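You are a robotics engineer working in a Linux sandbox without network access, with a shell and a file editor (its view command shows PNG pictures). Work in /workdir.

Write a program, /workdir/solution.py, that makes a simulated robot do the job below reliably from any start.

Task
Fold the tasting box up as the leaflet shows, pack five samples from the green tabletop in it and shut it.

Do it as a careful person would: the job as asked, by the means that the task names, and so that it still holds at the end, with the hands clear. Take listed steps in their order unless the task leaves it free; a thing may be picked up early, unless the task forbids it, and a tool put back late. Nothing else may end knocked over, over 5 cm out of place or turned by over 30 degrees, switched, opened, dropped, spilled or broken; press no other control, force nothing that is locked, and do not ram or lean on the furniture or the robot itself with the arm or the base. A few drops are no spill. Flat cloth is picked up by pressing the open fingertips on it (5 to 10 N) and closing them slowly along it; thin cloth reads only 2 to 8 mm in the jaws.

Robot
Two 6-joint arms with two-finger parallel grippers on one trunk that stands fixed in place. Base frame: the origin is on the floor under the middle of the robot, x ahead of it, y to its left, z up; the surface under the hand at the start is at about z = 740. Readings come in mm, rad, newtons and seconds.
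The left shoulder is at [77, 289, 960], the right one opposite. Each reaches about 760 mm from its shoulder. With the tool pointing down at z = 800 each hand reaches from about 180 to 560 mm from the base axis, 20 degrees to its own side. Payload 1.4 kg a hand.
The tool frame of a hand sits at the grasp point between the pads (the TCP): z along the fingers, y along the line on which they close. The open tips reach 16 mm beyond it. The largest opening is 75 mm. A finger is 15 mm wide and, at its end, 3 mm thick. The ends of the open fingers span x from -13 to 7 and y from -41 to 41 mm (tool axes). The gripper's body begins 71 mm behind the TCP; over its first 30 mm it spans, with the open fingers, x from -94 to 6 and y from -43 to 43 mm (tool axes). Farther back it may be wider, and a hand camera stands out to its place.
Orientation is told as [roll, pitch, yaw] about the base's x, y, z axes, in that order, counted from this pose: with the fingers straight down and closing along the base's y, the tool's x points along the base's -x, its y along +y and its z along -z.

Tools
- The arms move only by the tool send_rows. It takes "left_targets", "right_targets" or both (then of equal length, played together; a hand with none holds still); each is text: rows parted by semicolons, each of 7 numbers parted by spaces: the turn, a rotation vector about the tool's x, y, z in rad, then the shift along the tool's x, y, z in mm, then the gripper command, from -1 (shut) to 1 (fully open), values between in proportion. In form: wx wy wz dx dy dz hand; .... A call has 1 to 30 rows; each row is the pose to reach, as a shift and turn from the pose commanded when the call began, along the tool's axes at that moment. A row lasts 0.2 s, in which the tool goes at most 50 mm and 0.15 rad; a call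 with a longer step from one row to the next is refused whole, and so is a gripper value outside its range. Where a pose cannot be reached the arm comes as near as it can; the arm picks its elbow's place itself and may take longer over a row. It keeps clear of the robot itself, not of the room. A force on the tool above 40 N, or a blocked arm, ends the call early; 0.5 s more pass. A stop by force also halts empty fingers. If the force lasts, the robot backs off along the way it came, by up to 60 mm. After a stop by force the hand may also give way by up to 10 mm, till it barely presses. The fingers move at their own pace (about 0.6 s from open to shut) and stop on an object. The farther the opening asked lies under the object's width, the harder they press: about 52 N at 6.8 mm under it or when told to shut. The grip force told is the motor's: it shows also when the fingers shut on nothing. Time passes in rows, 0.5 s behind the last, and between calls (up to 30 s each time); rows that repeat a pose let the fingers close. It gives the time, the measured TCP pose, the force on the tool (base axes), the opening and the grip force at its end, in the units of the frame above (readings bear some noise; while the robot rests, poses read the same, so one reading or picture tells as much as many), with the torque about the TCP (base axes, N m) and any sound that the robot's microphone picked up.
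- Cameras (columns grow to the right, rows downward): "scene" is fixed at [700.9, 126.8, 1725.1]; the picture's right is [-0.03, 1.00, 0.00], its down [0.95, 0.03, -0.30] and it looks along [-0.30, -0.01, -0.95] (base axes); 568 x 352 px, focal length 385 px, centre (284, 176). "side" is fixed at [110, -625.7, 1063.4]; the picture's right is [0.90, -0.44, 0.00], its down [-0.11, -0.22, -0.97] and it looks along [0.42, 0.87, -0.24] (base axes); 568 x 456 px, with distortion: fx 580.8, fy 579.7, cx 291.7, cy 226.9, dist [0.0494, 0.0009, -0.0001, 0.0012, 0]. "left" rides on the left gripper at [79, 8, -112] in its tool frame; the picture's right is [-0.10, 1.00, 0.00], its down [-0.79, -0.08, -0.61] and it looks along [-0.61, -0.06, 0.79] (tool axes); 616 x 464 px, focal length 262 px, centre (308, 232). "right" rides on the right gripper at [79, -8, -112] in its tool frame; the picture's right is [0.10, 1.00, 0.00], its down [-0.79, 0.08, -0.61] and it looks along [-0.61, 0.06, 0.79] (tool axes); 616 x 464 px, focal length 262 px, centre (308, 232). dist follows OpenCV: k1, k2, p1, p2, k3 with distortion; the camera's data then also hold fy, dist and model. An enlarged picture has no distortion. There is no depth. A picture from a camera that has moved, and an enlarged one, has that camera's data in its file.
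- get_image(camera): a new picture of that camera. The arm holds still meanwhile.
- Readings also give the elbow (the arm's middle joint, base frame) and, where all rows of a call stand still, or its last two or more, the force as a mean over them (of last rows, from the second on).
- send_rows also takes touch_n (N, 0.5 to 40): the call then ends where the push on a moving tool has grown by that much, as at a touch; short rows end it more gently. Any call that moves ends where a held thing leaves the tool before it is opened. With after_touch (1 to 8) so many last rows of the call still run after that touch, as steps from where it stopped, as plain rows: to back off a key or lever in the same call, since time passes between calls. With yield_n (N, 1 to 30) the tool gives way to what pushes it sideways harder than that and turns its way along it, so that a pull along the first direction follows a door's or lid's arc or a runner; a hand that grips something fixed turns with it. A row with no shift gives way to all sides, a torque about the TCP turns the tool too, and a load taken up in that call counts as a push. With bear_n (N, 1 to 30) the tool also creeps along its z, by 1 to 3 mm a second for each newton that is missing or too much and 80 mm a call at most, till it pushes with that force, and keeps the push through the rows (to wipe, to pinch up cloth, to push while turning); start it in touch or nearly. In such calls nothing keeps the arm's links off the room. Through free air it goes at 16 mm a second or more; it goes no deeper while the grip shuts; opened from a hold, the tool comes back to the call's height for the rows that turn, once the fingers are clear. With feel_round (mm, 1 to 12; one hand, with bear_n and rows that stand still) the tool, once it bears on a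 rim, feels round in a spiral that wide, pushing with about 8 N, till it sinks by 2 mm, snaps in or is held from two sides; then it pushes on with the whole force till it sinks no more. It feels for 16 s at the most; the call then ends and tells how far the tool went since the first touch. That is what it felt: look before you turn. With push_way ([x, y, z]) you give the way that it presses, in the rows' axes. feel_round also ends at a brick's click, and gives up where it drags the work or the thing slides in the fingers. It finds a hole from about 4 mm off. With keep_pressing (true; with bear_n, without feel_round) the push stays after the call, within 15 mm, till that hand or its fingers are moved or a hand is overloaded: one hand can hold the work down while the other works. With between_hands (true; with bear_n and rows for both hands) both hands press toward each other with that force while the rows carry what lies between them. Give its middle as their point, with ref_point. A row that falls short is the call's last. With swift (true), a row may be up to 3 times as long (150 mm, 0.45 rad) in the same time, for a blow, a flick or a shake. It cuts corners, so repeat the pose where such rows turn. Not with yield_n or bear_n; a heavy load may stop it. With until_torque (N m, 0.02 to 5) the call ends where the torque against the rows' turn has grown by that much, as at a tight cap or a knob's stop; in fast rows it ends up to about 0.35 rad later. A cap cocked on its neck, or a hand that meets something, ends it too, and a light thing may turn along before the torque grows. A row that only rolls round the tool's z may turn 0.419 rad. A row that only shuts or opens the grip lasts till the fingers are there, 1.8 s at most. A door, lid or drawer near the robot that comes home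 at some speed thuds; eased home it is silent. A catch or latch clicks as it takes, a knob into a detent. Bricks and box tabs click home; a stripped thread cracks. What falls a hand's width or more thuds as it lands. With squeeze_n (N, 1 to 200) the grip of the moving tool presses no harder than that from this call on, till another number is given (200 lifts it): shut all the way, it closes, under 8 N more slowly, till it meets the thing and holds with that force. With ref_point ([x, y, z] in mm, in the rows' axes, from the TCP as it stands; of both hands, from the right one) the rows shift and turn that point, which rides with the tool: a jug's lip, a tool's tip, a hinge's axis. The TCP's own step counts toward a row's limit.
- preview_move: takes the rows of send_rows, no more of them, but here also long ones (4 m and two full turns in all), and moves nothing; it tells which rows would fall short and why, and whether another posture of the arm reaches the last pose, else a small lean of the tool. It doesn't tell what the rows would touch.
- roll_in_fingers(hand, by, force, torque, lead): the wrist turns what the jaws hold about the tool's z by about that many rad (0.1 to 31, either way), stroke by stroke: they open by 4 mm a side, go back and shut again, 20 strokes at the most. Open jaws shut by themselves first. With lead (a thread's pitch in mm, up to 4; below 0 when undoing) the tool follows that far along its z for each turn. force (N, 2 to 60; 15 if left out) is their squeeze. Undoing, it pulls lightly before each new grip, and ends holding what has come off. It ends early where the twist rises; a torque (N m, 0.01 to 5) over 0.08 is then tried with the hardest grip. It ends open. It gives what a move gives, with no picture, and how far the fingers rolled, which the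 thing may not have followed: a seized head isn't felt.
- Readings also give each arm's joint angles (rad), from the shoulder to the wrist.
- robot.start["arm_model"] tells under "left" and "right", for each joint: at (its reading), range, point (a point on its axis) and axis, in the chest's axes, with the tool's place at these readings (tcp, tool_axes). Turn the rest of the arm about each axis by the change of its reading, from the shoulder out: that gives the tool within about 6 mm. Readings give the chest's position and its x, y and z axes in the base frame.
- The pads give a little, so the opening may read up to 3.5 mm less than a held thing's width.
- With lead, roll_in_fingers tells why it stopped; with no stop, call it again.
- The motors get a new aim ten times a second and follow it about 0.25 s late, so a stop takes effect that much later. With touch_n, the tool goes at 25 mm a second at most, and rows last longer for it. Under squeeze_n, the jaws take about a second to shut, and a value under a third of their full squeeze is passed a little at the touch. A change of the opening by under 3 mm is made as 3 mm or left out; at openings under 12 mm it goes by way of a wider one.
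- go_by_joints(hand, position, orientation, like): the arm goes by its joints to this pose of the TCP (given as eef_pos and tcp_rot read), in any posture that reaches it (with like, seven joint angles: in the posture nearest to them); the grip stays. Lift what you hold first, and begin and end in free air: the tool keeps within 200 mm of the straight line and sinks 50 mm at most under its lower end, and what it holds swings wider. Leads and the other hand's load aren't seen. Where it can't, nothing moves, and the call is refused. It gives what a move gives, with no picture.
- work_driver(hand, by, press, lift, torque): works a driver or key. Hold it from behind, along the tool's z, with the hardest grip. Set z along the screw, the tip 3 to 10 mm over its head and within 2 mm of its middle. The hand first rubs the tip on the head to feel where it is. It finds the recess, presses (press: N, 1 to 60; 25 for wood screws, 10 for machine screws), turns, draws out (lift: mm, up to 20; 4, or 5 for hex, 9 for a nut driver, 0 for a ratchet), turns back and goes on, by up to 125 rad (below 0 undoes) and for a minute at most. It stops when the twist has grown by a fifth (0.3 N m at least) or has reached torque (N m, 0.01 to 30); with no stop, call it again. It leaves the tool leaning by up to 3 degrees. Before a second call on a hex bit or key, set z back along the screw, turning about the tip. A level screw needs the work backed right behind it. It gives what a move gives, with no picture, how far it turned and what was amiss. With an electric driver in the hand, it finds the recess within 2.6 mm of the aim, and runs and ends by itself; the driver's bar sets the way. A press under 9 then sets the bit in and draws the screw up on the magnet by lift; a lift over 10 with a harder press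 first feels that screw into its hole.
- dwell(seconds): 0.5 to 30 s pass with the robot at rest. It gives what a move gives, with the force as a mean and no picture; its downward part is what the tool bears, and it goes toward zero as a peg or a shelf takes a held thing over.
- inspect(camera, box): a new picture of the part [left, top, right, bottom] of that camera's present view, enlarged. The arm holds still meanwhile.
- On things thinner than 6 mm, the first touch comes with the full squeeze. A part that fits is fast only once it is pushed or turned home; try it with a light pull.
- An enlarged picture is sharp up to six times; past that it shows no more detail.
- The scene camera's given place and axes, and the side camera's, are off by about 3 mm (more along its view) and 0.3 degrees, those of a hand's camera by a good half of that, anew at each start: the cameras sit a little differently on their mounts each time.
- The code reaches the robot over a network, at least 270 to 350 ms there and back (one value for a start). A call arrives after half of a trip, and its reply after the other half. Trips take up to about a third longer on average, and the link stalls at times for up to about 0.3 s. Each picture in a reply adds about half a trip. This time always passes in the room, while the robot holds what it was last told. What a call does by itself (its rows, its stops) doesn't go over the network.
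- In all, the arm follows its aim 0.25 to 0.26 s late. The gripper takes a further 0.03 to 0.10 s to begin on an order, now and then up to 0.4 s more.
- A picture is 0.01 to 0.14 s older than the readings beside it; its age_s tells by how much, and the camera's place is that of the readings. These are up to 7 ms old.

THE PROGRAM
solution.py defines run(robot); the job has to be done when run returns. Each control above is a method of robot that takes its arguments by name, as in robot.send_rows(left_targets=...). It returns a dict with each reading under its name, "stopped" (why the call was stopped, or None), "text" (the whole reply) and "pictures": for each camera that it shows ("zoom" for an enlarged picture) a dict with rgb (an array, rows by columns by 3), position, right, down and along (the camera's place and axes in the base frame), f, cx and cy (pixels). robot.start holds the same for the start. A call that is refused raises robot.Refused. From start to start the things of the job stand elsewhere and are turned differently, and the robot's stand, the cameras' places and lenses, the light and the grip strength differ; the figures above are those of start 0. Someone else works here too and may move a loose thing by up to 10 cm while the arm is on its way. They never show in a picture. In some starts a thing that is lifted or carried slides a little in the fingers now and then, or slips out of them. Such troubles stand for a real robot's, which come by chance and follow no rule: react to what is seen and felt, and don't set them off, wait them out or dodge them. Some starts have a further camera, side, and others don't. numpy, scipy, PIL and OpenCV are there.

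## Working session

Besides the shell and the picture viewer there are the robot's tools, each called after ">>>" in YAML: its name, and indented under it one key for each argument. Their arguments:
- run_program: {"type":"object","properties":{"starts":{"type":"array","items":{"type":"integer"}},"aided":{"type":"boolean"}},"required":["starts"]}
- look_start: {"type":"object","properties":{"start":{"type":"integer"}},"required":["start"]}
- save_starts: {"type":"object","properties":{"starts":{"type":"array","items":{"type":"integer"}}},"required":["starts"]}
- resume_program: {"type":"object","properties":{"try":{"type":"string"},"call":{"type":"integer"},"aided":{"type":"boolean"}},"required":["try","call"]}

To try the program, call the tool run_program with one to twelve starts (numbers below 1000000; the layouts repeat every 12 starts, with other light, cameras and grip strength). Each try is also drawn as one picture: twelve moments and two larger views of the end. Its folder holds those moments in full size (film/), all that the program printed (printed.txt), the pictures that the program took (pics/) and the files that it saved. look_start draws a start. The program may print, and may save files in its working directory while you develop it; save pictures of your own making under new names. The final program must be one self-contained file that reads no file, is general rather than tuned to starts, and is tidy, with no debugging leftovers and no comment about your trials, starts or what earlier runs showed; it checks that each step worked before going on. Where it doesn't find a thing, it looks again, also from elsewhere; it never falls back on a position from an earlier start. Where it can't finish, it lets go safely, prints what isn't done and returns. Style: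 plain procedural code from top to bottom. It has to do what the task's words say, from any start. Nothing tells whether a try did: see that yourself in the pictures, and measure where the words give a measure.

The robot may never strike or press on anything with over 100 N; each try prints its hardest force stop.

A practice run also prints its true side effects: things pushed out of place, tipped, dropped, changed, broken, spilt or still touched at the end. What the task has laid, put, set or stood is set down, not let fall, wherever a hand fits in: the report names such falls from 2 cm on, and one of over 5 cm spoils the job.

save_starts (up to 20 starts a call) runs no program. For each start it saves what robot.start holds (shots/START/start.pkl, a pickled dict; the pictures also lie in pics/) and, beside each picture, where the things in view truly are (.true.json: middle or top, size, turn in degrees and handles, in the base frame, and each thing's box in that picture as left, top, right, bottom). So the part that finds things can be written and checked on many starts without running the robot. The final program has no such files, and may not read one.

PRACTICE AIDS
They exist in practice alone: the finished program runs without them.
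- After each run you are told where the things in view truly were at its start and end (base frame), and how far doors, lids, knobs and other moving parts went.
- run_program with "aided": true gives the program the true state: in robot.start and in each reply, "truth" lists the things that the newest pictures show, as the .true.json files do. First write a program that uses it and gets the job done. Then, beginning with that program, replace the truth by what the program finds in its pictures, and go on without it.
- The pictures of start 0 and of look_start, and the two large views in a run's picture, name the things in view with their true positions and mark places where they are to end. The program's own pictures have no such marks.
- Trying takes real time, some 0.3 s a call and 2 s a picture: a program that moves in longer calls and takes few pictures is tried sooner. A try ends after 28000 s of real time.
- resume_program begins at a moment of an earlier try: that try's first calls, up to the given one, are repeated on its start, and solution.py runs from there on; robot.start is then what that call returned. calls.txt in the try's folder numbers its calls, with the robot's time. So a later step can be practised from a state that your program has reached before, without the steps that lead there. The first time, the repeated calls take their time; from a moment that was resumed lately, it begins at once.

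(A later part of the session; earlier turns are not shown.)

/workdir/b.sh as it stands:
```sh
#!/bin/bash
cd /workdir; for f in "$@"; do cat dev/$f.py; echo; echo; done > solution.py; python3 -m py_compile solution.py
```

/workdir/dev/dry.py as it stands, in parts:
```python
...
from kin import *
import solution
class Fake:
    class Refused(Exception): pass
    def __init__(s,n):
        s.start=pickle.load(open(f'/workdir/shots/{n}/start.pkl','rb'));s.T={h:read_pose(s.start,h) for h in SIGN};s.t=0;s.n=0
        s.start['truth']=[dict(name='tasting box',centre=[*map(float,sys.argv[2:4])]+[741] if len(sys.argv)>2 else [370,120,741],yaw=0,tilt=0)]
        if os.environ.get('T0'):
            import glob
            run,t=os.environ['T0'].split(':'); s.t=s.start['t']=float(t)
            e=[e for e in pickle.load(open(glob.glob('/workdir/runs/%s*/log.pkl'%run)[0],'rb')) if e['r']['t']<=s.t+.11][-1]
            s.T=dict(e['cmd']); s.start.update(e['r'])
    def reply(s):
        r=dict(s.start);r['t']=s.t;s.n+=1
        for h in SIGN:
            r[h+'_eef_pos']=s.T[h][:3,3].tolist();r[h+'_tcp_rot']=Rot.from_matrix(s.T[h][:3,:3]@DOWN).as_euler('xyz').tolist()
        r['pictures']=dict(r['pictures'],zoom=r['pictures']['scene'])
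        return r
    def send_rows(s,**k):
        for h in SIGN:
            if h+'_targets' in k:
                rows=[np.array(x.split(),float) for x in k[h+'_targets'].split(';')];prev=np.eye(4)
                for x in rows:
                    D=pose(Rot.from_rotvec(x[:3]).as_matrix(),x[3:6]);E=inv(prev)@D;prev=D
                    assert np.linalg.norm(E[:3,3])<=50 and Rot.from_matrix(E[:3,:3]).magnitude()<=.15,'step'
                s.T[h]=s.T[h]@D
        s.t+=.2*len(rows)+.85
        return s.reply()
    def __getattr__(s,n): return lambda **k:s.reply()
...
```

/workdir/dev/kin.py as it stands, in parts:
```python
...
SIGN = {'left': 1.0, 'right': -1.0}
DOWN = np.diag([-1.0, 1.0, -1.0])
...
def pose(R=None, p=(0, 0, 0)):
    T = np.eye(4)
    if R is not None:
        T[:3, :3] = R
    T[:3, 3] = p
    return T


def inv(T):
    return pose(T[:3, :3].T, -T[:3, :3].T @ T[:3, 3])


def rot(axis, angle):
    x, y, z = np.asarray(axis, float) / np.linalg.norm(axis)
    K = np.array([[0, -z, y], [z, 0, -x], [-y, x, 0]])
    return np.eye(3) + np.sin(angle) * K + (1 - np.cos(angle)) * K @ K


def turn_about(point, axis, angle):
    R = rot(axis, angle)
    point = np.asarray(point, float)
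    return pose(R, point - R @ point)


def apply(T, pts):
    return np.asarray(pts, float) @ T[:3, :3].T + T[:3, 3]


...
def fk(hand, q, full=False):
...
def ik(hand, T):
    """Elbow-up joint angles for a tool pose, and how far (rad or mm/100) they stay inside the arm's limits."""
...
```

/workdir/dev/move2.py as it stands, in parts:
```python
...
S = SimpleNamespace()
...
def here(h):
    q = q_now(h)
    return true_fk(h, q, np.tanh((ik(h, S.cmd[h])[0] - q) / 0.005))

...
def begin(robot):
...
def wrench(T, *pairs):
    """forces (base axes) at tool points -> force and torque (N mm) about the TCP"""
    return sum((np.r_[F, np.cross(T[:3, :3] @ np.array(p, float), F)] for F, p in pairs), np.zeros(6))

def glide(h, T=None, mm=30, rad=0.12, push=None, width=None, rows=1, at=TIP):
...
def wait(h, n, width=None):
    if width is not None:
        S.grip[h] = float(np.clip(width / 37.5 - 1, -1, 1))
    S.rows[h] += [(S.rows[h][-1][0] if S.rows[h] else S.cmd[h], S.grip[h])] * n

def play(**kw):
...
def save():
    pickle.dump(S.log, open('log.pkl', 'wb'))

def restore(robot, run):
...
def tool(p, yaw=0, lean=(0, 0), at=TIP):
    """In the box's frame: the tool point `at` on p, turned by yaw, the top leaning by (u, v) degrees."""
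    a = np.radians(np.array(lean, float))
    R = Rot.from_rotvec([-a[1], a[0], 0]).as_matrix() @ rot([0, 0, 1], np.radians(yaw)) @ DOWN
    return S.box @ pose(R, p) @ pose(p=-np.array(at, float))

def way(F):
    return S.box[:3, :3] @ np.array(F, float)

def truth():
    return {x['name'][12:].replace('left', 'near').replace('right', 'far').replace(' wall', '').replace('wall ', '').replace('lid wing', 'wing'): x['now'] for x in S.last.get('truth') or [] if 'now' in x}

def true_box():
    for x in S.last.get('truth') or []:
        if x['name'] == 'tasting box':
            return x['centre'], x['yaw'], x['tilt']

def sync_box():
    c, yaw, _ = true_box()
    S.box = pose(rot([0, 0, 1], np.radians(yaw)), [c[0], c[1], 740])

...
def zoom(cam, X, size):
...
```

```bash
cd /workdir; cat runs/013_start0/calls.txt | head -8; cat > dev/exp_c.py <<'E'
IN = lambda w: np.array([-3, -w / 2, 16.0])
OUT = lambda w: np.array([-3, w / 2, 16.0])
def rep(tag):
    w = S.last['left_gripper_width']; a = truth().get('far side', -1)
    T = inv(S.box) @ here('left'); i, o = apply(T, IN(w)), apply(T, OUT(w))
    du = (np.array(true_box()[0]) - S.box[:3, 3]) @ S.box[:3, 0]
    print('%s a=%.1f t=%.1f N=%.1f w=%.1f in=%.1f,%.1f out=%.1f,%.1f off=%.1f Fz=%.0f' % (tag, a, np.degrees(np.arctan2(o[2] - i[2], o[0] - i[0])), S.last['left_grasp_force'], w, i[0] - du, i[2], o[0] - du, o[2], 51 * np.sin(np.radians(a)) - o[2], S.last['left_wrist_force'][2]))
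    return w, a
def run(robot):
    begin(robot); restore(robot, '013'); sync_box()
    L, R = 'left', 'right'
    try:
        P = lambda u, z, t, w: tool([u, 30, z], -90, (-t, 0), at=IN(w))
        glide(L, tool([122, 30, 50], -90), 45, width=66)
        for bite in range(3):
            glide(L, P(91, 12, -2, 66), 8); wait(L, 3)
            T = P(91, 3, -2, 66); glide(L, T, 3); glide(L, push=wrench(T, ([0, 0, -4], IN(66)), ([0, 0, -3], OUT(66)))); wait(L, 1); play(); rep('down')
            T = P(90, 0, -2, 58); glide(L, T, 3, push=wrench(T, ([0, 0, -18], IN(58)), ([0, 0, -5], OUT(58))), width=0); wait(L, 6); play(squeeze_n=(15, 12, 20)[bite])
            w, a = rep('squeeze')
            for t in (6, 12, 16, 20, 24, 30, 34):
                glide(L, P(96 - (w - 48), 0, t, w), 10, 0.05, push=[0, 0, -22], at=IN(w)); ok = play(); w, a = rep('t%d' % t)
                if not ok or S.last['left_grasp_force'] < 2: break
            glide(L, P(93, 0, 10, w), 3, 0.08, push=[0, 0, -6], at=IN(w)); glide(L, P(93, 5, 8, w), rows=2, at=IN(w)); wait(L, 3, 66); play(); rep('open'); sync_box()
    finally:
        save()
E
./b.sh kin move2 exp_c; T0=013:9 python3 dev/dry.py 0 365 137 | tail -3
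```

```text
1 5.2 s send_rows
2 7.6 s send_rows
3 13.9 s send_rows
4 16.4 s send_rows
5 18.4 s send_rows
6 20.5 s send_rows
7 23.6 s send_rows
8 26.4 s send_rows
t6 a=0.1 t=0.2 N=0.0 w=75.0 in=36.3,-48.7 out=111.3,-48.4 off=48.5 Fz=-4
open a=0.1 t=7.1 N=0.0 w=75.0 in=92.7,-0.8 out=167.1,8.5 off=-8.4 Fz=-4
time 43.00000000000001 calls 12
```

>>> resume_program:
  try: "013_start0"
  call: 2
  aided: true

```text
start 0: the program ran to its end; ended at 65 s after 28 calls; force stops 0; side effects: none; picture: runs/014_start0/film.png
truly, at the start (base frame, mm): tasting box middle [419.0, 137.0, 741.0], turned 5.0 degrees; sample middle [547.0, -97.0, 751.0], turned -93.0 degrees; tasting box inside top [418.0, 139.0, 743.0], turned 5.0 degrees; sample middle [363.0, -113.0, 751.0], turned -84.0 degrees; sample middle [502.0, -109.0, 751.0], turned -87.0 degrees; sample middle [447.0, -107.0, 751.0], turned -86.0 degrees; sample middle [621.0, -152.0, 751.0], turned -75.0 degrees; tasting box left side middle [297.0, 127.0, 741.0], turned to -0.0 degrees (shut 90.0, open 0.0); tasting box left front ear middle [306.0, 24.0, 741.0], turned to -0.0 degrees (shut 90.0, open 0.0); tasting box left back ear middle [288.0, 228.0, 741.0], turned to 0.0 degrees (shut 90.0, open 0.0); tasting box front wall middle [427.0, 35.0, 741.0], turned to -0.0 degrees (shut 90.0, open 0.0); tasting box wall top middle [430.0, 6.0, 741.0], turned to 0.0 degrees (shut 90.0, open 0.0); tasting box back wall middle [410.0, 239.0, 741.0], turned to 0.0 degrees (shut 90.0, open 0.0); tasting box inner wall middle [432.0, -22.0, 741.0], turned to 0.0 degrees (shut 90.0, open 0.0); tasting box left lid wing middle [291.0, 329.0, 741.0], turned to 0.0 degrees (shut 90.0, open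 0.0); tasting box right side middle [540.0, 147.0, 741.0], turned to -0.0 degrees (shut 90.0, open 0.0)
truly, at the end (base frame, mm): tasting box middle [386.0, 136.0, 741.0], turned 3.0 degrees; sample middle [547.0, -97.0, 751.0], turned -93.0 degrees; tasting box inside top [386.0, 137.0, 743.0], turned 3.0 degrees; sample middle [363.0, -113.0, 751.0], turned -84.0 degrees; sample middle [502.0, -109.0, 751.0], turned -87.0 degrees; sample middle [447.0, -107.0, 751.0], turned -86.0 degrees; sample middle [621.0, -152.0, 751.0], turned -75.0 degrees; tasting box right side middle [505.0, 141.0, 754.0], turned to 29.0 degrees (shut 90.0, open 0.0); tasting box right back ear middle [500.0, 243.0, 754.0], turned to 0.1 degrees (shut 90.0, open 0.0); tasting box right front ear middle [509.0, 39.0, 754.0], turned to 0.1 degrees (shut 90.0, open 0.0); tasting box back wall middle [382.0, 238.0, 742.0], turned to 0.1 degrees (shut 90.0, open 0.0); tasting box right lid wing middle [488.0, 343.0, 742.0], turned to 0.0 degrees (shut 90.0, open 0.0); tasting box front wall middle [391.0, 34.0, 742.0], turned to 0.4 degrees (shut 90.0, open 0.0); tasting box wall top middle [392.0, 5.0, 742.0], turned to -0.0 degrees (shut 90.0, open 0.0); tasting box lid middle [377.0, 335.0, 742.0], turned to -0.1 degrees (shut 90.0, open 0.0); tasting box inner wall middle [393.0, -24.0, 742.0], turned to -0.0 degrees (shut 90.0, open 0.0)
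truly, parts that move: tasting box left side turns from 90 (shut) to 0 (open) degrees: -0 at the start, -0 to 0.1 on the way, 0.1 at the end; tasting box left front ear turns from 90 (shut) to 0 (open) degrees: -0 at the start, -0 to -0 on the way, 0 at the end; tasting box left back ear turns from 90 (shut) to 0 (open) degrees: 0 at the start, 0 to 0.1 on the way, 0.1 at the end; tasting box front wall turns from 90 (shut) to 0 (open) degrees: -0 at the start, -0 to 0.6 on the way, 0.4 at the end; tasting box wall top turns from 90 (shut) to 0 (open) degrees: 0 at the start, 0 to 0 on the way, -0 at the end; tasting box back wall turns from 90 (shut) to 0 (open) degrees: 0 at the start, 0 to 0.3 on the way, 0.1 at the end; tasting box inner wall turns from 90 (shut) to 0 (open) degrees: 0 at the start, 0 to 0 on the way, -0 at the end; tasting box left lid wing turns from 90 (shut) to 0 (open) degrees: 0 at the start, 0 to 0 on the way, 0 at the end
restored at 7.6 7.6
down a=0.1 t=-2.5 N=0.0 w=66.0 in=86.7,1.1 out=152.6,-1.8 off=1.9 Fz=10
squeeze a=1.3 t=-1.7 N=12.1 w=60.5 in=87.3,-0.2 out=147.7,-2.1 off=3.2 Fz=20
t6 a=11.6 t=6.6 N=9.5 w=60.0 in=86.9,0.4 out=146.5,7.2 off=3.0 Fz=19
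t12 a=19.0 t=12.8 N=13.3 w=59.2 in=86.2,0.4 out=143.9,13.4 off=3.2 Fz=20
t16 a=23.4 t=16.1 N=11.0 w=59.0 in=85.1,-0.0 out=141.7,16.4 off=3.9 Fz=18
t20 a=28.0 t=20.0 N=3.1 w=57.0 in=84.7,-0.1 out=138.3,19.4 off=4.6 Fz=12
t24 a=7.5 t=21.9 N=0.0 w=26.8 in=88.9,0.4 out=113.7,10.4 off=-3.8 Fz=19
open a=7.5 t=8.6 N=0.1 w=66.0 in=73.2,2.3 out=138.5,12.2 off=-5.6 Fz=2
down a=7.5 t=-2.4 N=0.0 w=66.0 in=88.7,0.9 out=154.6,-1.9 off=8.5 Fz=11
squeeze a=8.5 t=-1.9 N=13.8 w=58.5 in=88.1,-0.5 out=146.5,-2.5 off=10.0 Fz=20
t6 a=18.6 t=6.4 N=11.1 w=58.0 in=88.0,0.2 out=145.6,6.7 off=9.6 Fz=20
t12 a=26.0 t=12.4 N=7.6 w=57.5 in=88.0,0.3 out=144.1,12.7 off=9.7 Fz=19
t16 a=30.1 t=16.0 N=7.9 w=55.8 in=87.7,-0.6 out=141.3,14.8 off=10.8 Fz=19
t20 a=31.8 t=20.6 N=12.1 w=47.5 in=96.0,0.4 out=140.4,17.1 off=9.8 Fz=17
t24 a=34.3 t=22.9 N=12.0 w=47.5 in=94.4,-1.0 out=138.1,17.5 off=11.2 Fz=20
t30 a=40.1 t=28.6 N=11.5 w=47.2 in=93.7,-0.9 out=135.1,21.7 off=11.2 Fz=20
t34 a=44.1 t=32.6 N=11.6 w=47.2 in=93.4,-1.0 out=133.2,24.5 off=11.0 Fz=19
open a=19.7 t=8.1 N=0.1 w=66.0 in=86.2,4.2 out=151.5,13.5 off=3.7 Fz=2
down a=19.7 t=-2.5 N=0.1 w=66.0 in=88.1,1.1 out=154.0,-1.7 off=18.9 Fz=10
squeeze a=24.6 t=-1.1 N=13.7 w=45.0 in=97.7,-0.4 out=142.7,-1.3 off=22.5 Fz=20
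t6 a=32.1 t=5.9 N=16.9 w=44.0 in=97.6,0.5 out=141.4,5.0 off=22.1 Fz=20
t12 a=38.1 t=11.7 N=16.8 w=44.0 in=96.5,0.1 out=139.6,9.0 off=22.4 Fz=20
t16 a=41.6 t=14.8 N=16.5 w=44.0 in=94.9,-0.4 out=137.5,10.8 off=23.1 Fz=20
t20 a=45.6 t=18.7 N=15.5 w=44.0 in=93.8,-0.6 out=135.5,13.4 off=23.0 Fz=21
t24 a=50.1 t=22.7 N=19.5 w=43.5 in=93.4,-0.7 out=133.5,16.1 off=23.1 Fz=20
t30 a=55.6 t=28.0 N=17.9 w=43.5 in=93.5,-1.1 out=131.8,19.3 off=22.8 Fz=21
t34 a=59.7 t=31.9 N=17.1 w=43.2 in=93.6,-1.0 out=130.3,21.8 off=22.2 Fz=21
open a=29.0 t=8.4 N=0.1 w=65.8 in=82.9,4.5 out=148.0,14.1 off=10.6 Fz=1
```

```bash
cd /workdir
cat > dev/exp_c.py <<'E'
IN = lambda w: np.array([-3, -w / 2, 16.0])
OUT = lambda w: np.array([-3, w / 2, 16.0])
def rep(tag):
    w = S.last['left_gripper_width']; a = truth().get('far side', -1)
    T = inv(S.box) @ here('left'); i, o = apply(T, IN(w)), apply(T, OUT(w))
    du = (np.array(true_box()[0]) - S.box[:3, 3]) @ S.box[:3, 0]
    F, M = np.array(S.last['left_wrist_force']), np.array(S.last['left_wrist_torque'])
    print('%s a=%.1f t=%.1f N=%.1f w=%.1f in=%.1f,%.1f du=%.0f F=%.0f,%.0f My=%.2f tilt=%s' % (tag, a, -np.degrees(np.arctan2(-T[0, 2], -T[2, 2])), S.last['left_grasp_force'], w, i[0] - du, i[2], du, F[0], F[2], M[1], true_box()[2]))
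    return w, a
def run(robot):
    begin(robot); restore(robot, '014'); sync_box()
    L, R = 'left', 'right'
    try:
        P = lambda u, z, t, w: tool([u, 30, z], -90, (-t, 0), at=IN(w))
        for bite in range(4):
            glide(L, P(88, 12, 0, 66), 8); wait(L, 3)
            T = P(88, 3, 0, 66); glide(L, T, 3); glide(L, push=[0, 0, -5], at=IN(66)); wait(L, 1); play(); rep('down')
            T = P(95, 1, 0, 45); glide(L, T, 3, push=[0, 0, -12], at=IN(45), width=0); wait(L, 6); play(squeeze_n=20 if bite < 1 else 200)
            w, a = rep('squeeze')
            for t in (20, 40, 55):
                k = np.radians(t / 2)
                glide(L, P(96, 1, t, w), 10, 0.06, push=way([9 * np.sin(k), 0, -9 * np.cos(k)]), at=IN(w)); ok = play(); w, a = rep('t%d' % t)
                if not ok or S.last['left_grasp_force'] < 2: break
            if bite == 2: zoom('side', [60, 0, 50], 350)
            glide(L, P(95, 1, 12, w), 10, 0.1, push=[0, 0, -5], at=IN(w)); play(); rep('back')
            glide(L, P(93, 5, 8, w), rows=2, at=IN(w)); glide(L, P(80, 8, 4, 66), rows=4, at=IN(66), width=66); wait(L, 2); play(); rep('open'); sync_box()
    finally:
        save()
E
./b.sh kin move2 exp_c; T0=014:65 python3 dev/dry.py 0 365 137 | tail -1; tail -1 runs/014_start0/calls.txt
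```

```text
time 109.19999999999999 calls 21
30 64.8 s send_rows
```

>>> resume_program:
  try: "014_start0"
  call: 30
  aided: true

```text
start 0: the program ran to its end; ended at 133 s after 29 calls; force stops 0; side effects: none; picture: runs/015_start0/film.png
truly, at the start (base frame, mm): tasting box middle [419.0, 137.0, 741.0], turned 5.0 degrees; sample middle [547.0, -97.0, 751.0], turned -93.0 degrees; tasting box inside top [418.0, 139.0, 743.0], turned 5.0 degrees; sample middle [363.0, -113.0, 751.0], turned -84.0 degrees; sample middle [502.0, -109.0, 751.0], turned -87.0 degrees; sample middle [447.0, -107.0, 751.0], turned -86.0 degrees; sample middle [621.0, -152.0, 751.0], turned -75.0 degrees; tasting box left side middle [297.0, 127.0, 741.0], turned to -0.0 degrees (shut 90.0, open 0.0); tasting box left front ear middle [306.0, 24.0, 741.0], turned to -0.0 degrees (shut 90.0, open 0.0); tasting box left back ear middle [288.0, 228.0, 741.0], turned to 0.0 degrees (shut 90.0, open 0.0); tasting box front wall middle [427.0, 35.0, 741.0], turned to -0.0 degrees (shut 90.0, open 0.0); tasting box wall top middle [430.0, 6.0, 741.0], turned to 0.0 degrees (shut 90.0, open 0.0); tasting box back wall middle [410.0, 239.0, 741.0], turned to 0.0 degrees (shut 90.0, open 0.0); tasting box inner wall middle [432.0, -22.0, 741.0], turned to 0.0 degrees (shut 90.0, open 0.0); tasting box left lid wing middle [291.0, 329.0, 741.0], turned to 0.0 degrees (shut 90.0, open 0.0); tasting box right side middle [540.0, 147.0, 741.0], turned to -0.0 degrees (shut 90.0, open 0.0)
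truly, at the end (base frame, mm): tasting box middle [404.0, 134.0, 742.0], turned 0.0 degrees; sample middle [547.0, -97.0, 751.0], turned -93.0 degrees; tasting box inside top [404.0, 135.0, 743.0], turned 0.0 degrees; sample middle [363.0, -113.0, 751.0], turned -84.0 degrees; sample middle [502.0, -109.0, 751.0], turned -87.0 degrees; sample middle [447.0, -107.0, 751.0], turned -86.0 degrees; sample middle [621.0, -152.0, 751.0], turned -75.0 degrees; tasting box right side middle [506.0, 135.0, 767.0], turned to 78.2 degrees (shut 90.0, open 0.0); tasting box right back ear middle [505.0, 236.0, 766.0], turned to -1.2 degrees (shut 90.0, open 0.0); tasting box right front ear middle [507.0, 32.0, 766.0], turned to -1.2 degrees (shut 90.0, open 0.0); tasting box back wall middle [403.0, 236.0, 742.0], turned to 0.0 degrees (shut 90.0, open 0.0); tasting box front wall middle [405.0, 31.0, 742.0], turned to 0.2 degrees (shut 90.0, open 0.0); tasting box right lid wing middle [514.0, 337.0, 742.0], turned to 0.2 degrees (shut 90.0, open 0.0); tasting box wall top middle [405.0, 3.0, 742.0], turned to -0.1 degrees (shut 90.0, open 0.0); tasting box lid middle [402.0, 333.0, 742.0], turned to -0.0 degrees (shut 90.0, open 0.0); tasting box inner wall middle [405.0, -26.0, 742.0], turned to -0.1 degrees (shut 90.0, open 0.0)
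truly, parts that move: tasting box left side turns from 90 (shut) to 0 (open) degrees: -0 at the start, -0 to 0.1 on the way, 0.1 at the end; tasting box left front ear turns from 90 (shut) to 0 (open) degrees: -0 at the start, -0 to -0 on the way, 0 at the end; tasting box left back ear turns from 90 (shut) to 0 (open) degrees: 0 at the start, 0 to 0.1 on the way, 0.1 at the end; tasting box front wall turns from 90 (shut) to 0 (open) degrees: -0 at the start, -0 to 0.7 on the way, 0.2 at the end; tasting box wall top turns from 90 (shut) to 0 (open) degrees: 0 at the start, -0.1 to 0 on the way, -0.1 at the end; tasting box back wall turns from 90 (shut) to 0 (open) degrees: 0 at the start, 0 to 0.4 on the way, 0 at the end; tasting box inner wall turns from 90 (shut) to 0 (open) degrees: 0 at the start, -0.1 to 0 on the way, -0.1 at the end; tasting box left lid wing turns from 90 (shut) to 0 (open) degrees: 0 at the start, 0 to 0 on the way, 0 at the end
restored at 64.8 64.8
down a=29.0 t=-0.2 N=0.0 w=65.8 in=86.3,1.4 du=0 F=-0,8 My=0.27 tilt=0
squeeze a=82.8 t=-3.0 N=6.7 w=4.5 in=97.4,1.3 du=3 F=1,13 My=0.30 tilt=0
t20 a=105.9 t=19.3 N=23.8 w=2.8 in=96.9,2.3 du=1 F=7,6 My=0.91 tilt=0
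t40 a=117.5 t=38.4 N=24.2 w=8.5 in=96.9,2.1 du=-4 F=-1,20 My=2.01 tilt=0
t55 a=125.8 t=54.6 N=21.6 w=15.5 in=96.9,2.6 du=-3 F=-3,17 My=1.09 tilt=0
back a=103.6 t=14.1 N=19.5 w=2.5 in=95.7,3.1 du=11 F=-5,6 My=-0.05 tilt=0
open a=68.6 t=4.4 N=0.1 w=66.0 in=72.1,8.3 du=8 F=-9,2 My=-0.13 tilt=0
down a=68.6 t=-0.5 N=0.1 w=66.0 in=84.8,1.4 du=0 F=1,8 My=0.30 tilt=0
squeeze a=86.7 t=-3.1 N=52.0 w=2.0 in=97.4,0.8 du=3 F=6,11 My=0.22 tilt=0
t20 a=107.0 t=19.5 N=52.3 w=2.2 in=96.9,2.4 du=0 F=6,7 My=0.90 tilt=0
t40 a=122.1 t=36.8 N=52.1 w=3.0 in=96.7,2.0 du=-6 F=2,20 My=2.91 tilt=0
t55 a=135.3 t=52.2 N=51.7 w=4.5 in=96.6,2.0 du=-6 F=-6,27 My=2.95 tilt=0
back a=103.8 t=14.0 N=51.6 w=2.0 in=96.1,2.5 du=6 F=-5,5 My=-0.08 tilt=0
open a=74.1 t=4.2 N=0.1 w=65.8 in=76.7,8.6 du=3 F=-10,2 My=-0.10 tilt=0
down a=74.1 t=-0.3 N=0.1 w=65.8 in=85.3,1.4 du=0 F=-9,8 My=0.12 tilt=0
squeeze a=87.2 t=-2.6 N=51.3 w=2.0 in=98.3,1.1 du=6 F=6,12 My=0.22 tilt=0
t20 a=107.6 t=19.6 N=52.3 w=2.2 in=96.8,2.4 du=1 F=7,6 My=0.78 tilt=0
t40 a=122.3 t=36.7 N=52.2 w=2.8 in=96.9,2.3 du=-5 F=4,18 My=2.81 tilt=0
t55 a=135.8 t=52.8 N=52.3 w=4.8 in=97.0,2.4 du=-5 F=-7,26 My=3.03 tilt=0
back a=104.2 t=14.4 N=52.0 w=2.0 in=95.5,2.5 du=7 F=-5,6 My=-0.05 tilt=0
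open a=77.3 t=4.3 N=0.0 w=65.5 in=75.4,8.9 du=4 F=-10,1 My=-0.12 tilt=0
down a=77.2 t=-0.3 N=0.1 w=65.5 in=85.1,1.4 du=0 F=-2,8 My=0.28 tilt=0
squeeze a=87.5 t=-2.5 N=52.1 w=2.0 in=97.8,1.0 du=4 F=6,11 My=0.17 tilt=0
t20 a=107.0 t=19.5 N=52.0 w=2.2 in=97.0,2.4 du=-1 F=7,5 My=0.93 tilt=0
t40 a=121.9 t=36.5 N=52.7 w=3.0 in=96.9,2.0 du=-6 F=3,19 My=2.91 tilt=0
t55 a=135.5 t=52.1 N=52.2 w=4.5 in=96.8,1.9 du=-6 F=-6,25 My=2.99 tilt=0
back a=103.7 t=14.0 N=52.6 w=2.0 in=95.6,2.4 du=5 F=-5,6 My=-0.08 tilt=0
open a=78.2 t=4.6 N=0.1 w=65.8 in=76.4,8.8 du=3 F=-11,1 My=-0.10 tilt=0
```

```bash
cd /workdir; ls runs/015_start0/pics
```

```text
068_zoom.json
068_zoom.png
```

```bash
cd /workdir; cp $(ls runs/015_start0/pics/*zoom.png | head -1) /tmp/m.png
```

```text
(no output)
```

View /tmp/m.png

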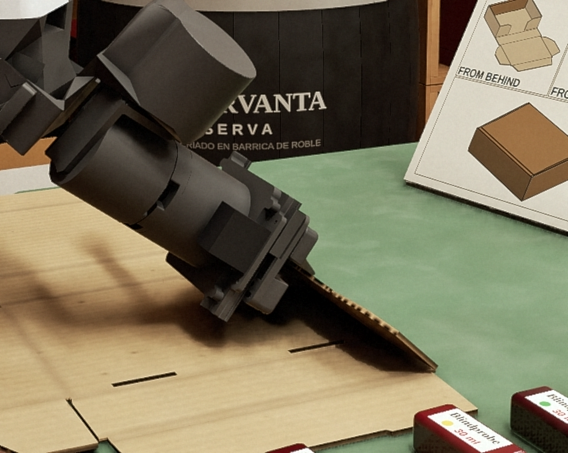

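```bash
cd /workdir; cat > /tmp/reach.py <<'E'
import sys; sys.path.insert(0,'/workdir/dev')
exec(open('/workdir/dev/kin.py').read()); exec(open('/workdir/dev/move2.py').read())
def pinch(s,v,t,psi,flip):
    T=tool([s*96.5,v,3],90 if flip else -90)
    p=apply(S.box,[s*96.5,v,3])
    return turn_about(p,way([0,1,0]),-s*np.radians(t))@turn_about(p,way([1,0,0]),-np.radians(psi))@T
for c,yaw in (([340,30],0),([380,130],0),([380,60],0),([420,190],0),([380,130],15),([380,130],30),([380,130],-15)):
  S.box=pose(rot([0,0,1],np.radians(yaw)),[*c,740]); print('box',c,yaw)
  for h in SIGN:
   for s in (-1,1):
    out=''
    for v in (-50,0,50):
     for psi in (-30,0,30):
      best=(0,0,0)
      for flip in (0,1):
        ok=[t for t in range(0,75,5) if ik(h,pinch(s,v,t,psi,flip))[1]>0.05]
        if len(ok)>best[0]: best=(len(ok),ok[0],ok[-1],flip)
      out+=' %2d-%2d%s'%(best[1],best[2],'ab'[best[3]]) if best[0] else '   -   '
     out+=' |'
    print('  ',h[0],'near' if s<0 else 'far ',out)
E
python3 /tmp/reach.py
```

```text
box [340, 30] 0
   l near    -     0-40a  0-65a |  0-15a  0-45a  0-65a |  0-30a  0-50a  0-65a |
   l far   60-70a  0-70a  0-70a | 25-70a  0-70a  0-65a |  5-70a  0-70a  0-60a |
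   r near   0-65b  0-45b  0-10b |  0-65b  0-40b   -    |  0-65b  0-30b   -    |
   r far    0-65b  0-70b 30-70b |  0-70b  0-70b   -    |  0-70b 15-70b   -    |
box [380, 130] 0
   l near   0-20a  0-45a  5-65b |  0-30a  0-45a  0-65b |  0-40a  0-50a  0-60b |
   l far   15-70a  0-70a  0-65a |  5-70a  0-70a  0-60a |  0-70a  0-65a  0-65b |
   r near   0-55b  0-20b   -    |  0-45b  0- 0b   -    |  0-35b   -      -    |
   r far    0-70b 25-70b   -    |  5-70b 40-70b   -    | 15-70b 70-70b   -    |
box [380, 60] 0
   l near   0- 0a  0-35a  0-55a |  0-15a  0-40a  0-55a |  0-30a  0-45a  0-65b |
   l far   45-70a  5-70a  0-70a | 25-70a  0-70a  0-65a | 10-70a  0-70a  0-60a |
   r near   0-55b  0-35b   -    |  0-55b  0-25b   -    |  0-50b  0-10b   -    |
   r far    0-70b  5-70b 65-70b |  0-70b 20-70b   -    |  0-70b 35-70b   -    |
box [420, 190] 0
   l near   0-25a  0-45b  0-55b |  0-35a  0-45b  0-55b |  0-40a  0-45a  0-50b |
   l far   15-70a  0-70a  0-65a |  5-70a  0-70a  0-70b |  0-70a  0-65a  0-70b |
   r near   0-35b   -      -    |  0-20b   -      -    |  0- 5b   -      -    |
   r far   15-70b 55-70b   -    | 30-70b   -      -    | 45-70b   -      -    |
box [380, 130] 15
   l near   0-10a  0-45a  0-65a |  0-25a  0-50a  0-65a |  0-35a  0-55a  0-65a |
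   l far   35-70a  0-70a  0-65a | 10-70a  0-70a  0-60a |  0-70a  0-70a  0-55a |
   r near   0-40b  0-20b   -    |  0-35b  0-10b   -    |  0-30b   -      -    |
   r far    0-70a 25-70b   -    |  5-70a 35-70b   -    | 20-70b 50-70b   -    |
box [380, 130] 30
   l near    -     0-50a  0-70a |  0-15a  0-55a  0-70a |  0-35a  0-60a  0-70a |
   l far     -     0-70a  0-70a | 20-70a  0-70a  0-60a |  0-70a  0-70a  0-55a |
   r near   0-30a  0-20a  0- 0b |  0-30a  0-20a   -    |  0-30a  0- 5b   -    |
   r far   15-70b 20-70a 50-70a | 20-70a 20-70a 65-70a | 20-70a 25-70a   -    |
box [380, 130] -15
   l near   0-30a  0-45a  0-55b |  0-40a  0-45a  0-55b |  0-45a  0-45a  0-50b |
   l far    5-70a  0-70a  0-65a |  0-70a  0-65a  0-70b |  0-70a  0-65a  0-70b |
   r near   0-70b  0-20b   -    |  0-70b   -      -    |  0-50b   -      -    |
   r far    0-70b 20-70b   -    |  0-70b 60-70b   -    |  5-70b   -      -    |
```

```bash
cd /workdir; cat > dev/shape.py <<'E'
# point clouds of the hand and arm for offline clearance checks
import numpy as np
from scipy.spatial import cKDTree
from kin import *
def hexa(c8, n=5):
    g=np.linspace(0,1,n); P=[]
    for a in g:
        for b in g:
            for c in g:
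                if min(a,b,c)==0 or max(a,b,c)==1:
                    w=np.array([(a if i&4 else 1-a)*(b if i&2 else 1-b)*(c if i&1 else 1-c) for i in range(8)]); P.append(w@c8)
    return np.array(P)
def boxpts(lo,hi,n=5): return hexa(np.array([[(hi if i&4 else lo)[0],(hi if i&2 else lo)[1],(hi if i&1 else lo)[2]] for i in range(8)],float),n)
def tube(a,b,r,n=6):
    a,b=np.array(a,float),np.array(b,float);d=(b-a)/np.linalg.norm(b-a);e=np.cross(d,[.3,.5,.8]);e/=np.linalg.norm(e);f=np.cross(d,e)
    return np.array([a+(b-a)*s+r*(np.cos(t)*e+np.sin(t)*f) for s in np.linspace(0,1,n) for t in np.arange(10)*np.pi/5]+[a,b])
FING=hexa(np.array([[x,y,z] for (xs,ys,z) in (((-13,7),(0,3),16),((-94,6),(0,23),-49)) for x in xs for y in ys],float),7)
CARR=boxpts((-94,0,-65),(6,25,-49),5)
BODY=np.vstack([boxpts((-94,-43,-78),(6,43,-62),7),boxpts((-94,-20,-101),(-70,20,-78),3),tube((-44,0,-78),(-44,0,-175),30),tube((-14,0,-112),(70,0,-112),7,4),boxpts((64,-22,-128),(94,22,-96),3)])
def hand_pts(w):
    f=np.vstack([FING,CARR])+[0,w/2,0]
    return np.vstack([f,f*[1,-1,1]]),BODY
def arm_pts(h,T,w):
    q,m=ik(h,T);_,P,A,L=fk(h,q,True);f,b=hand_pts(w);y=300*SIGN[h];z=960+324
    rest=[apply(T,b),apply(L[3],tube((399,y,z+35),(399,y,z+97),33,3)),apply(L[3],tube((325,y,z+10),(399,y,z+45),25,3)),apply(L[3],tube((325,y-35,z),(325,y+35,z),35,3)),apply(L[2],tube((120,y,z),(300,y,z),32,8)),tube(P[1],P[2],40,8)]
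    return apply(T,f),np.vstack(rest)
def clearance(T,w):
    A={h:arm_pts(h,T[h],w[h]) for h in SIGN}
    d=cKDTree(np.vstack(A['left'])).query(np.vstack(A['right']))[0].min()
    return d,{h:A[h][1][:,2].min()-740 for h in SIGN},{h:A[h][0][:,2].min()-740 for h in SIGN}
E
python3 - <<'E'
s=open('/workdir/dev/dry.py').read()
s=s.replace("import solution\n","import solution,shape\n")
s=s.replace("""    def send_rows(s,**k):
""","""    def send_rows(s,**k):
        worst=[999,999]
        R={h:[np.array(x.split(),float) for x in k[h+'_targets'].split(';')] for h in SIGN if h+'_targets' in k}
        s.w=getattr(s,'w',{h:75 for h in SIGN})
        for i in range(len(list(R.values())[0])):
            T={h:s.T[h]@pose(Rot.from_rotvec(R[h][i][:3]).as_matrix(),R[h][i][3:6]) if h in R else s.T[h] for h in SIGN}
            for h in R: s.w[h]=(R[h][i][6]+1)*37.5
            d,zb,zf=shape.clearance(T,s.w); worst=[min(worst[0],d),min(worst[1],*zb.values())]
        if worst[0]<25 or worst[1]<10: print('!!! call',s.n,'hands %.0f body height %.0f'%tuple(worst))
""")
s=s.replace("            r[h+'_eef_pos']","            if hasattr(s,'w'): r[h+'_gripper_width']=s.w[h] if s.w[h]>1 else float(os.environ.get('W0',3))\n            r[h+'_eef_pos']")
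open('/workdir/dev/dry.py','w').write(s)
E
cat > dev/fold1.py <<'E'
L, R = 'left', 'right'
def spot(C, x, z, t=0, psi=0, flip=1, w=0):
    """Tool with its jaws across the crease C (x outward, z up): inner tip on (x, z), leaning inward by t and along the crease by psi."""
    Rm = rot([0, 1, 0], -np.radians(t)) @ rot([1, 0, 0], -np.radians(psi)) @ rot([0, 0, 1], -flip * np.pi / 2) @ DOWN
    return C @ pose(Rm, [x, 0, z]) @ pose(p=-inner(w, flip))

def inner(w, flip):
    return np.array([-3, -flip * w / 2, 16.0])

def crease(u, v, deg):
    return S.box @ pose(rot([0, 0, 1], np.radians(deg)), [u, v, 0])

def width(h):
    return S.last[h + '_gripper_width']

def rep(h, C, flip, tag):
    w = width(h); T = inv(C) @ here(h); i = apply(T, inner(w, flip))
    print('%s t=%.0f N=%.0f w=%.1f in=%.0f,%.0f,%.0f |' % (tag, -np.degrees(np.arctan2(-T[0, 2], -T[2, 2])), S.last[h + '_grasp_force'], w, *i), ' '.join('%s=%.0f' % (''.join(w[0] for w in k.split()) if ' ' in k else k, v) for k, v in truth().items() if abs(v) > 1.5), true_box())

def bite(h, C, flip, length, leans, press=22, squeeze=14):
    w = min(75, length + 16); x = length + 8 - w
    I = inner(w, flip); O = inner(w, -flip)
    glide(h, spot(C, x, 12, -2, 0, flip, w), 10, width=w); wait(h, 3)
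    T = spot(C, x, 3, -2, 0, flip, w); glide(h, T, 3); glide(h, push=wrench(T, ([0, 0, -4], I), ([0, 0, -3], O))); wait(h, 1); play(); rep(h, C, flip, 'down')
    w -= 8
    T = spot(C, x, 0, -2, 0, flip, w); glide(h, T, 3, push=wrench(T, ([0, 0, -18], inner(w, flip)), ([0, 0, -5], inner(w, -flip))), width=0); wait(h, 6); play(squeeze_n=squeeze)
    rep(h, C, flip, 'squeeze')
    for t in leans:
        w = width(h); k = np.radians(max(0, t - 20) * 0.7); P = np.interp(t, [20, 50], [press, 10])
        glide(h, spot(C, min(0, length - 3 - w), 0, t, 0, flip, w), 10, 0.05, push=C[:3, :3] @ [P * np.sin(k), 0, -P * np.cos(k)], at=inner(w, flip)); ok = play(); rep(h, C, flip, 't%d' % t)
        if not ok or S.last[h + '_grasp_force'] < 2: break
    w = width(h)
    glide(h, spot(C, -3, 0, 12, 0, flip, w), 3, 0.1, push=[0, 0, -6], at=inner(w, flip)); glide(h, spot(C, -3, 6, 8, 0, flip, w), rows=2, at=inner(w, flip))
    glide(h, spot(C, -12, 10, 4, 0, flip, 70), rows=3, width=70); play(); rep(h, C, flip, 'open')

def clamp(h, C, flip, lean, psi):
    glide(h, spot(C, -8, 12, 0, 0, flip, 66), 8, width=66); wait(h, 3)
    glide(h, spot(C, -8, 3, 0, 0, flip, 66), 3); glide(h, push=[0, 0, -5], at=inner(66, flip)); wait(h, 1)
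    glide(h, spot(C, -1, 1, 0, 0, flip, 45), 3, push=[0, 0, -12], at=inner(45, flip), width=0); wait(h, 6); play(squeeze_n=20); rep(h, C, flip, 'squeeze')
    glide(h, spot(C, -1, 4, 0, 0, flip, 3), rows=2); wait(h, 2, 20); glide(h, spot(C, -1, 8, 0, psi, flip, 3)); wait(h, 3, 0); play(squeeze_n=200); rep(h, C, flip, 'pinch')
    K = turn_about(apply(C, [0, 0, 1.5]), C[:3, 1], -1.0); T0 = S.aim[h]
    about = lambda t: turn_about(apply(C, [0, 0, 1.5]), C[:3, 1], -np.radians(t)) @ T0
    for t in np.linspace(0, lean, 5)[1:]: glide(h, about(t), rad=0.09, push=[0, 0, -4])
    wait(h, 5); play(); rep(h, C, flip, 'lean')
    for t in np.linspace(lean, -5, 5)[1:]: glide(h, about(t), rad=0.12, push=[0, 0, -2])
    wait(h, 2); wait(h, 3, 40); glide(h, pose(p=[0, 0, 65]) @ S.aim[h], 20); play(); rep(h, C, flip, 'left')
E
cat > dev/exp_c.py <<'E'
def run(robot):
    begin(robot); restore(robot, '015'); sync_box()
    try:
        glide(L, pose(p=[0, 0, 70]) @ S.aim[L], 20)
        glide(L, spot(crease(-96.5, 10, 180), -8, 70, 0, 0, -1, 67), 40, width=67)
        bite(L, crease(-96.5, 10, 180), -1, 51, (12, 20, 26)); sync_box()
        bite(L, crease(-96.5, 10, 180), -1, 51, (15, 30, 42)); sync_box()
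        clamp(L, crease(-96.5, 10, 180), -1, 54, -20); sync_box()
    finally:
        save()
E
./b.sh kin move2 fold1 exp_c; W0=50 T0=015:133 python3 dev/dry.py 0 404 134 | grep -v '|'; tail -1 runs/015_start0/calls.txt
```

```text
restored at 132.9 132.9
59 132.9 s send_rowsTraceback (most recent call last):
  File "/workdir/dev/dry.py", line 43, in <module>
    f=Fake(int(sys.argv[1]));solution.run(f);print('time',f.t,'calls',f.n)
                             ~~~~~~~~~~~~^^^
  File "/workdir/solution.py", line 328, in run
    bite(L, crease(-96.5, 10, 180), -1, 51, (12, 20, 26)); sync_box()
    ~~~~^^^^^^^^^^^^^^^^^^^^^^^^^^^^^^^^^^^^^^^^^^^^^^^^^
  File "/workdir/solution.py", line 298, in bite
    T = spot(C, x, 3, -2, 0, flip, w); glide(h, T, 3); glide(h, push=wrench(T, ([0, 0, -4], I), ([0, 0, -3], O))); wait(h, 1); play(); rep(h, C, flip, 'down')
                                                                                                                               ~~~~^^
  File "/workdir/solution.py", line 195, in play
    S.last = S.robot.send_rows(**args, **kw)
             ~~~~~~~~~~~~~~~~~^^^^^^^^^^^^^^
  File "/workdir/dev/dry.py", line 30, in send_rows
    for h in R: s.w[h]=(R[h][i][6]+1)*37.5
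                ~~~^^^
TypeError: 'function' object does not support item assignment
```

```bash
cd /workdir; sed -i "s/        s.w=getattr(s,'w',{h:75 for h in SIGN})//; s/s.t=0;s.n=0/s.t=0;s.n=0;s.w={h:75 for h in SIGN}/; s/if hasattr(s,'w'): //" dev/dry.py; W0=50 T0=015:133 python3 dev/dry.py 0 404 134 | grep -v '|'
```

```text
restored at 132.9 132.9Traceback (most recent call last):
  File "/workdir/dev/dry.py", line 43, in <module>
    f=Fake(int(sys.argv[1]));solution.run(f);print('time',f.t,'calls',f.n)
                             ~~~~~~~~~~~~^^^
  File "/workdir/solution.py", line 330, in run
    clamp(L, crease(-96.5, 10, 180), -1, 54, -20); sync_box()
    ~~~~~^^^^^^^^^^^^^^^^^^^^^^^^^^^^^^^^^^^^^^^^
  File "/workdir/solution.py", line 317, in clamp
    for t in np.linspace(0, lean, 5)[1:]: glide(h, about(t), rad=0.09, push=[0, 0, -4])
                                          ~~~~~^^^^^^^^^^^^^^^^^^^^^^^^^^^^^^^^^^^^^^^^
  File "/workdir/solution.py", line 170, in glide
    assert m > 0, (h, q, m)
           ^^^^^
AssertionError: ('left', array([ 0.33072227,  1.24816104,  1.14849393,  1.60443843,  0.97446033,
       -1.38402846]), np.float64(-0.06843843322073662))
```

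```bash
cd /workdir; sed -i "s/-1, 54, -20)/-1, 50, -24)/" dev/exp_c.py; ./b.sh kin move2 fold1 exp_c; W0=50 T0=015:133 python3 dev/dry.py 0 404 134 | grep -v '|'
```

```text
restored at 132.9 132.9
!!! call 10 hands 414 body height 0
time 170.00000000000003 calls 12
```

>>> resume_program:
  try: "015_start0"
  call: 59
  aided: true

```text
start 0: the program ran to its end; ended at 186 s after 16 calls; force stops 0; side effects: none; picture: runs/016_start0/film.png
truly, at the start (base frame, mm): tasting box middle [419.0, 137.0, 741.0], turned 5.0 degrees; sample middle [547.0, -97.0, 751.0], turned -93.0 degrees; tasting box inside top [418.0, 139.0, 743.0], turned 5.0 degrees; sample middle [363.0, -113.0, 751.0], turned -84.0 degrees; sample middle [502.0, -109.0, 751.0], turned -87.0 degrees; sample middle [447.0, -107.0, 751.0], turned -86.0 degrees; sample middle [621.0, -152.0, 751.0], turned -75.0 degrees; tasting box left side middle [297.0, 127.0, 741.0], turned to -0.0 degrees (shut 90.0, open 0.0); tasting box left front ear middle [306.0, 24.0, 741.0], turned to -0.0 degrees (shut 90.0, open 0.0); tasting box left back ear middle [288.0, 228.0, 741.0], turned to 0.0 degrees (shut 90.0, open 0.0); tasting box front wall middle [427.0, 35.0, 741.0], turned to -0.0 degrees (shut 90.0, open 0.0); tasting box wall top middle [430.0, 6.0, 741.0], turned to 0.0 degrees (shut 90.0, open 0.0); tasting box back wall middle [410.0, 239.0, 741.0], turned to 0.0 degrees (shut 90.0, open 0.0); tasting box inner wall middle [432.0, -22.0, 741.0], turned to 0.0 degrees (shut 90.0, open 0.0); tasting box left lid wing middle [291.0, 329.0, 741.0], turned to 0.0 degrees (shut 90.0, open 0.0); tasting box right side middle [540.0, 147.0, 741.0], turned to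 -0.0 degrees (shut 90.0, open 0.0)
truly, at the end (base frame, mm): tasting box middle [406.0, 130.0, 742.0], turned 2.0 degrees; sample middle [547.0, -97.0, 751.0], turned -93.0 degrees; tasting box inside top [406.0, 132.0, 743.0], turned 2.0 degrees; sample middle [363.0, -113.0, 751.0], turned -84.0 degrees; sample middle [502.0, -109.0, 751.0], turned -87.0 degrees; sample middle [447.0, -107.0, 751.0], turned -86.0 degrees; sample middle [621.0, -152.0, 751.0], turned -75.0 degrees; tasting box left side middle [302.0, 127.0, 766.0], turned to 73.0 degrees (shut 90.0, open 0.0); tasting box left back ear middle [298.0, 229.0, 766.0], turned to -1.2 degrees (shut 90.0, open 0.0); tasting box left front ear middle [304.0, 25.0, 766.0], turned to -1.2 degrees (shut 90.0, open 0.0); tasting box back wall middle [403.0, 232.0, 742.0], turned to -0.0 degrees (shut 90.0, open 0.0); tasting box front wall middle [408.0, 28.0, 742.0], turned to 0.1 degrees (shut 90.0, open 0.0); tasting box left lid wing middle [289.0, 329.0, 742.0], turned to 0.1 degrees (shut 90.0, open 0.0); tasting box wall top middle [409.0, -1.0, 742.0], turned to -0.0 degrees (shut 90.0, open 0.0); tasting box right side middle [508.0, 133.0, 767.0], turned to 77.2 degrees (shut 90.0, open 0.0); tasting box lid middle [400.0, 329.0, 742.0], turned to 0.0 degrees (shut 90.0, open 0.0)
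truly, parts that move: tasting box left side turns from 90 (shut) to 0 (open) degrees: -0 at the start, -0 to 135.6 on the way, 73 at the end; tasting box left front ear turns from 90 (shut) to 0 (open) degrees: -0 at the start, -2.3 to 0.3 on the way, -1.2 at the end; tasting box left back ear turns from 90 (shut) to 0 (open) degrees: 0 at the start, -2.3 to 0.4 on the way, -1.2 at the end; tasting box front wall turns from 90 (shut) to 0 (open) degrees: -0 at the start, -0 to 0.7 on the way, 0.1 at the end; tasting box wall top turns from 90 (shut) to 0 (open) degrees: 0 at the start, -0.1 to 0 on the way, -0 at the end; tasting box back wall turns from 90 (shut) to 0 (open) degrees: 0 at the start, 0 to 0.4 on the way, -0 at the end; tasting box inner wall turns from 90 (shut) to 0 (open) degrees: 0 at the start, -0.1 to 0 on the way, -0.1 at the end; tasting box left lid wing turns from 90 (shut) to 0 (open) degrees: 0 at the start, 0 to 0.1 on the way, 0.1 at the end
restored at 132.9 132.9
down t=-1 N=0 w=65.5 in=-2,-4,1 |  ([404.0, 134.0, 741.0], 0.0, 0)
squeeze t=-2 N=14 w=50.5 in=-0,-4,0 |  ([403.0, 134.0, 741.0], 0.0, 0)
t12 t=12 N=12 w=50.0 in=-1,-4,1 | ns=15 ([403.0, 134.0, 741.0], 0.0, 0)
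t20 t=19 N=11 w=49.8 in=-2,-3,1 | ns=23 ([403.0, 134.0, 741.0], 0.0, 0)
t26 t=26 N=13 w=46.8 in=1,-4,1 | ns=29 fs=78 ([403.0, 134.0, 741.0], 0.0, 0)
open t=5 N=0 w=70.0 in=-8,-3,8 | ns=11 ([405.0, 134.0, 741.0], 0.0, 0)
down t=-1 N=0 w=66.8 in=-2,-3,2 | ns=11 ([405.0, 134.0, 741.0], 0.0, 0)
squeeze t=-2 N=11 w=50.2 in=-1,-4,0 | ns=11 ([404.0, 133.0, 741.0], 0.0, 0)
t15 t=14 N=12 w=49.0 in=-1,-4,1 | ns=28 ([404.0, 133.0, 741.0], 0.0, 0)
t30 t=30 N=10 w=47.0 in=-0,-4,1 | ns=44 fs=78 ([404.0, 133.0, 741.0], 0.0, 0)
t42 t=42 N=12 w=46.2 in=0,-3,2 | ns=56 fs=78 ([404.0, 133.0, 741.0], 0.0, 0)
open t=5 N=0 w=70.2 in=-8,-3,8 | ns=26 ([404.0, 133.0, 742.0], 0.0, 0)
squeeze t=1 N=18 w=43.0 in=3,-4,2 | ns=28 ([401.0, 132.0, 741.0], 0.0, 0)
pinch t=-2 N=9 w=3.0 in=-9,0,11 | ns=86 fs=77 ([410.0, 131.0, 741.0], 1.0, 0)
lean t=48 N=8 w=3.0 in=-14,-2,7 | ns=136 nbe=-2 nfe=-2 fs=77 ([409.0, 131.0, 741.0], 1.0, 0)
left t=-7 N=0 w=39.8 in=-26,3,79 | ns=73 fs=77 ([406.0, 130.0, 742.0], 2.0, 0)
```

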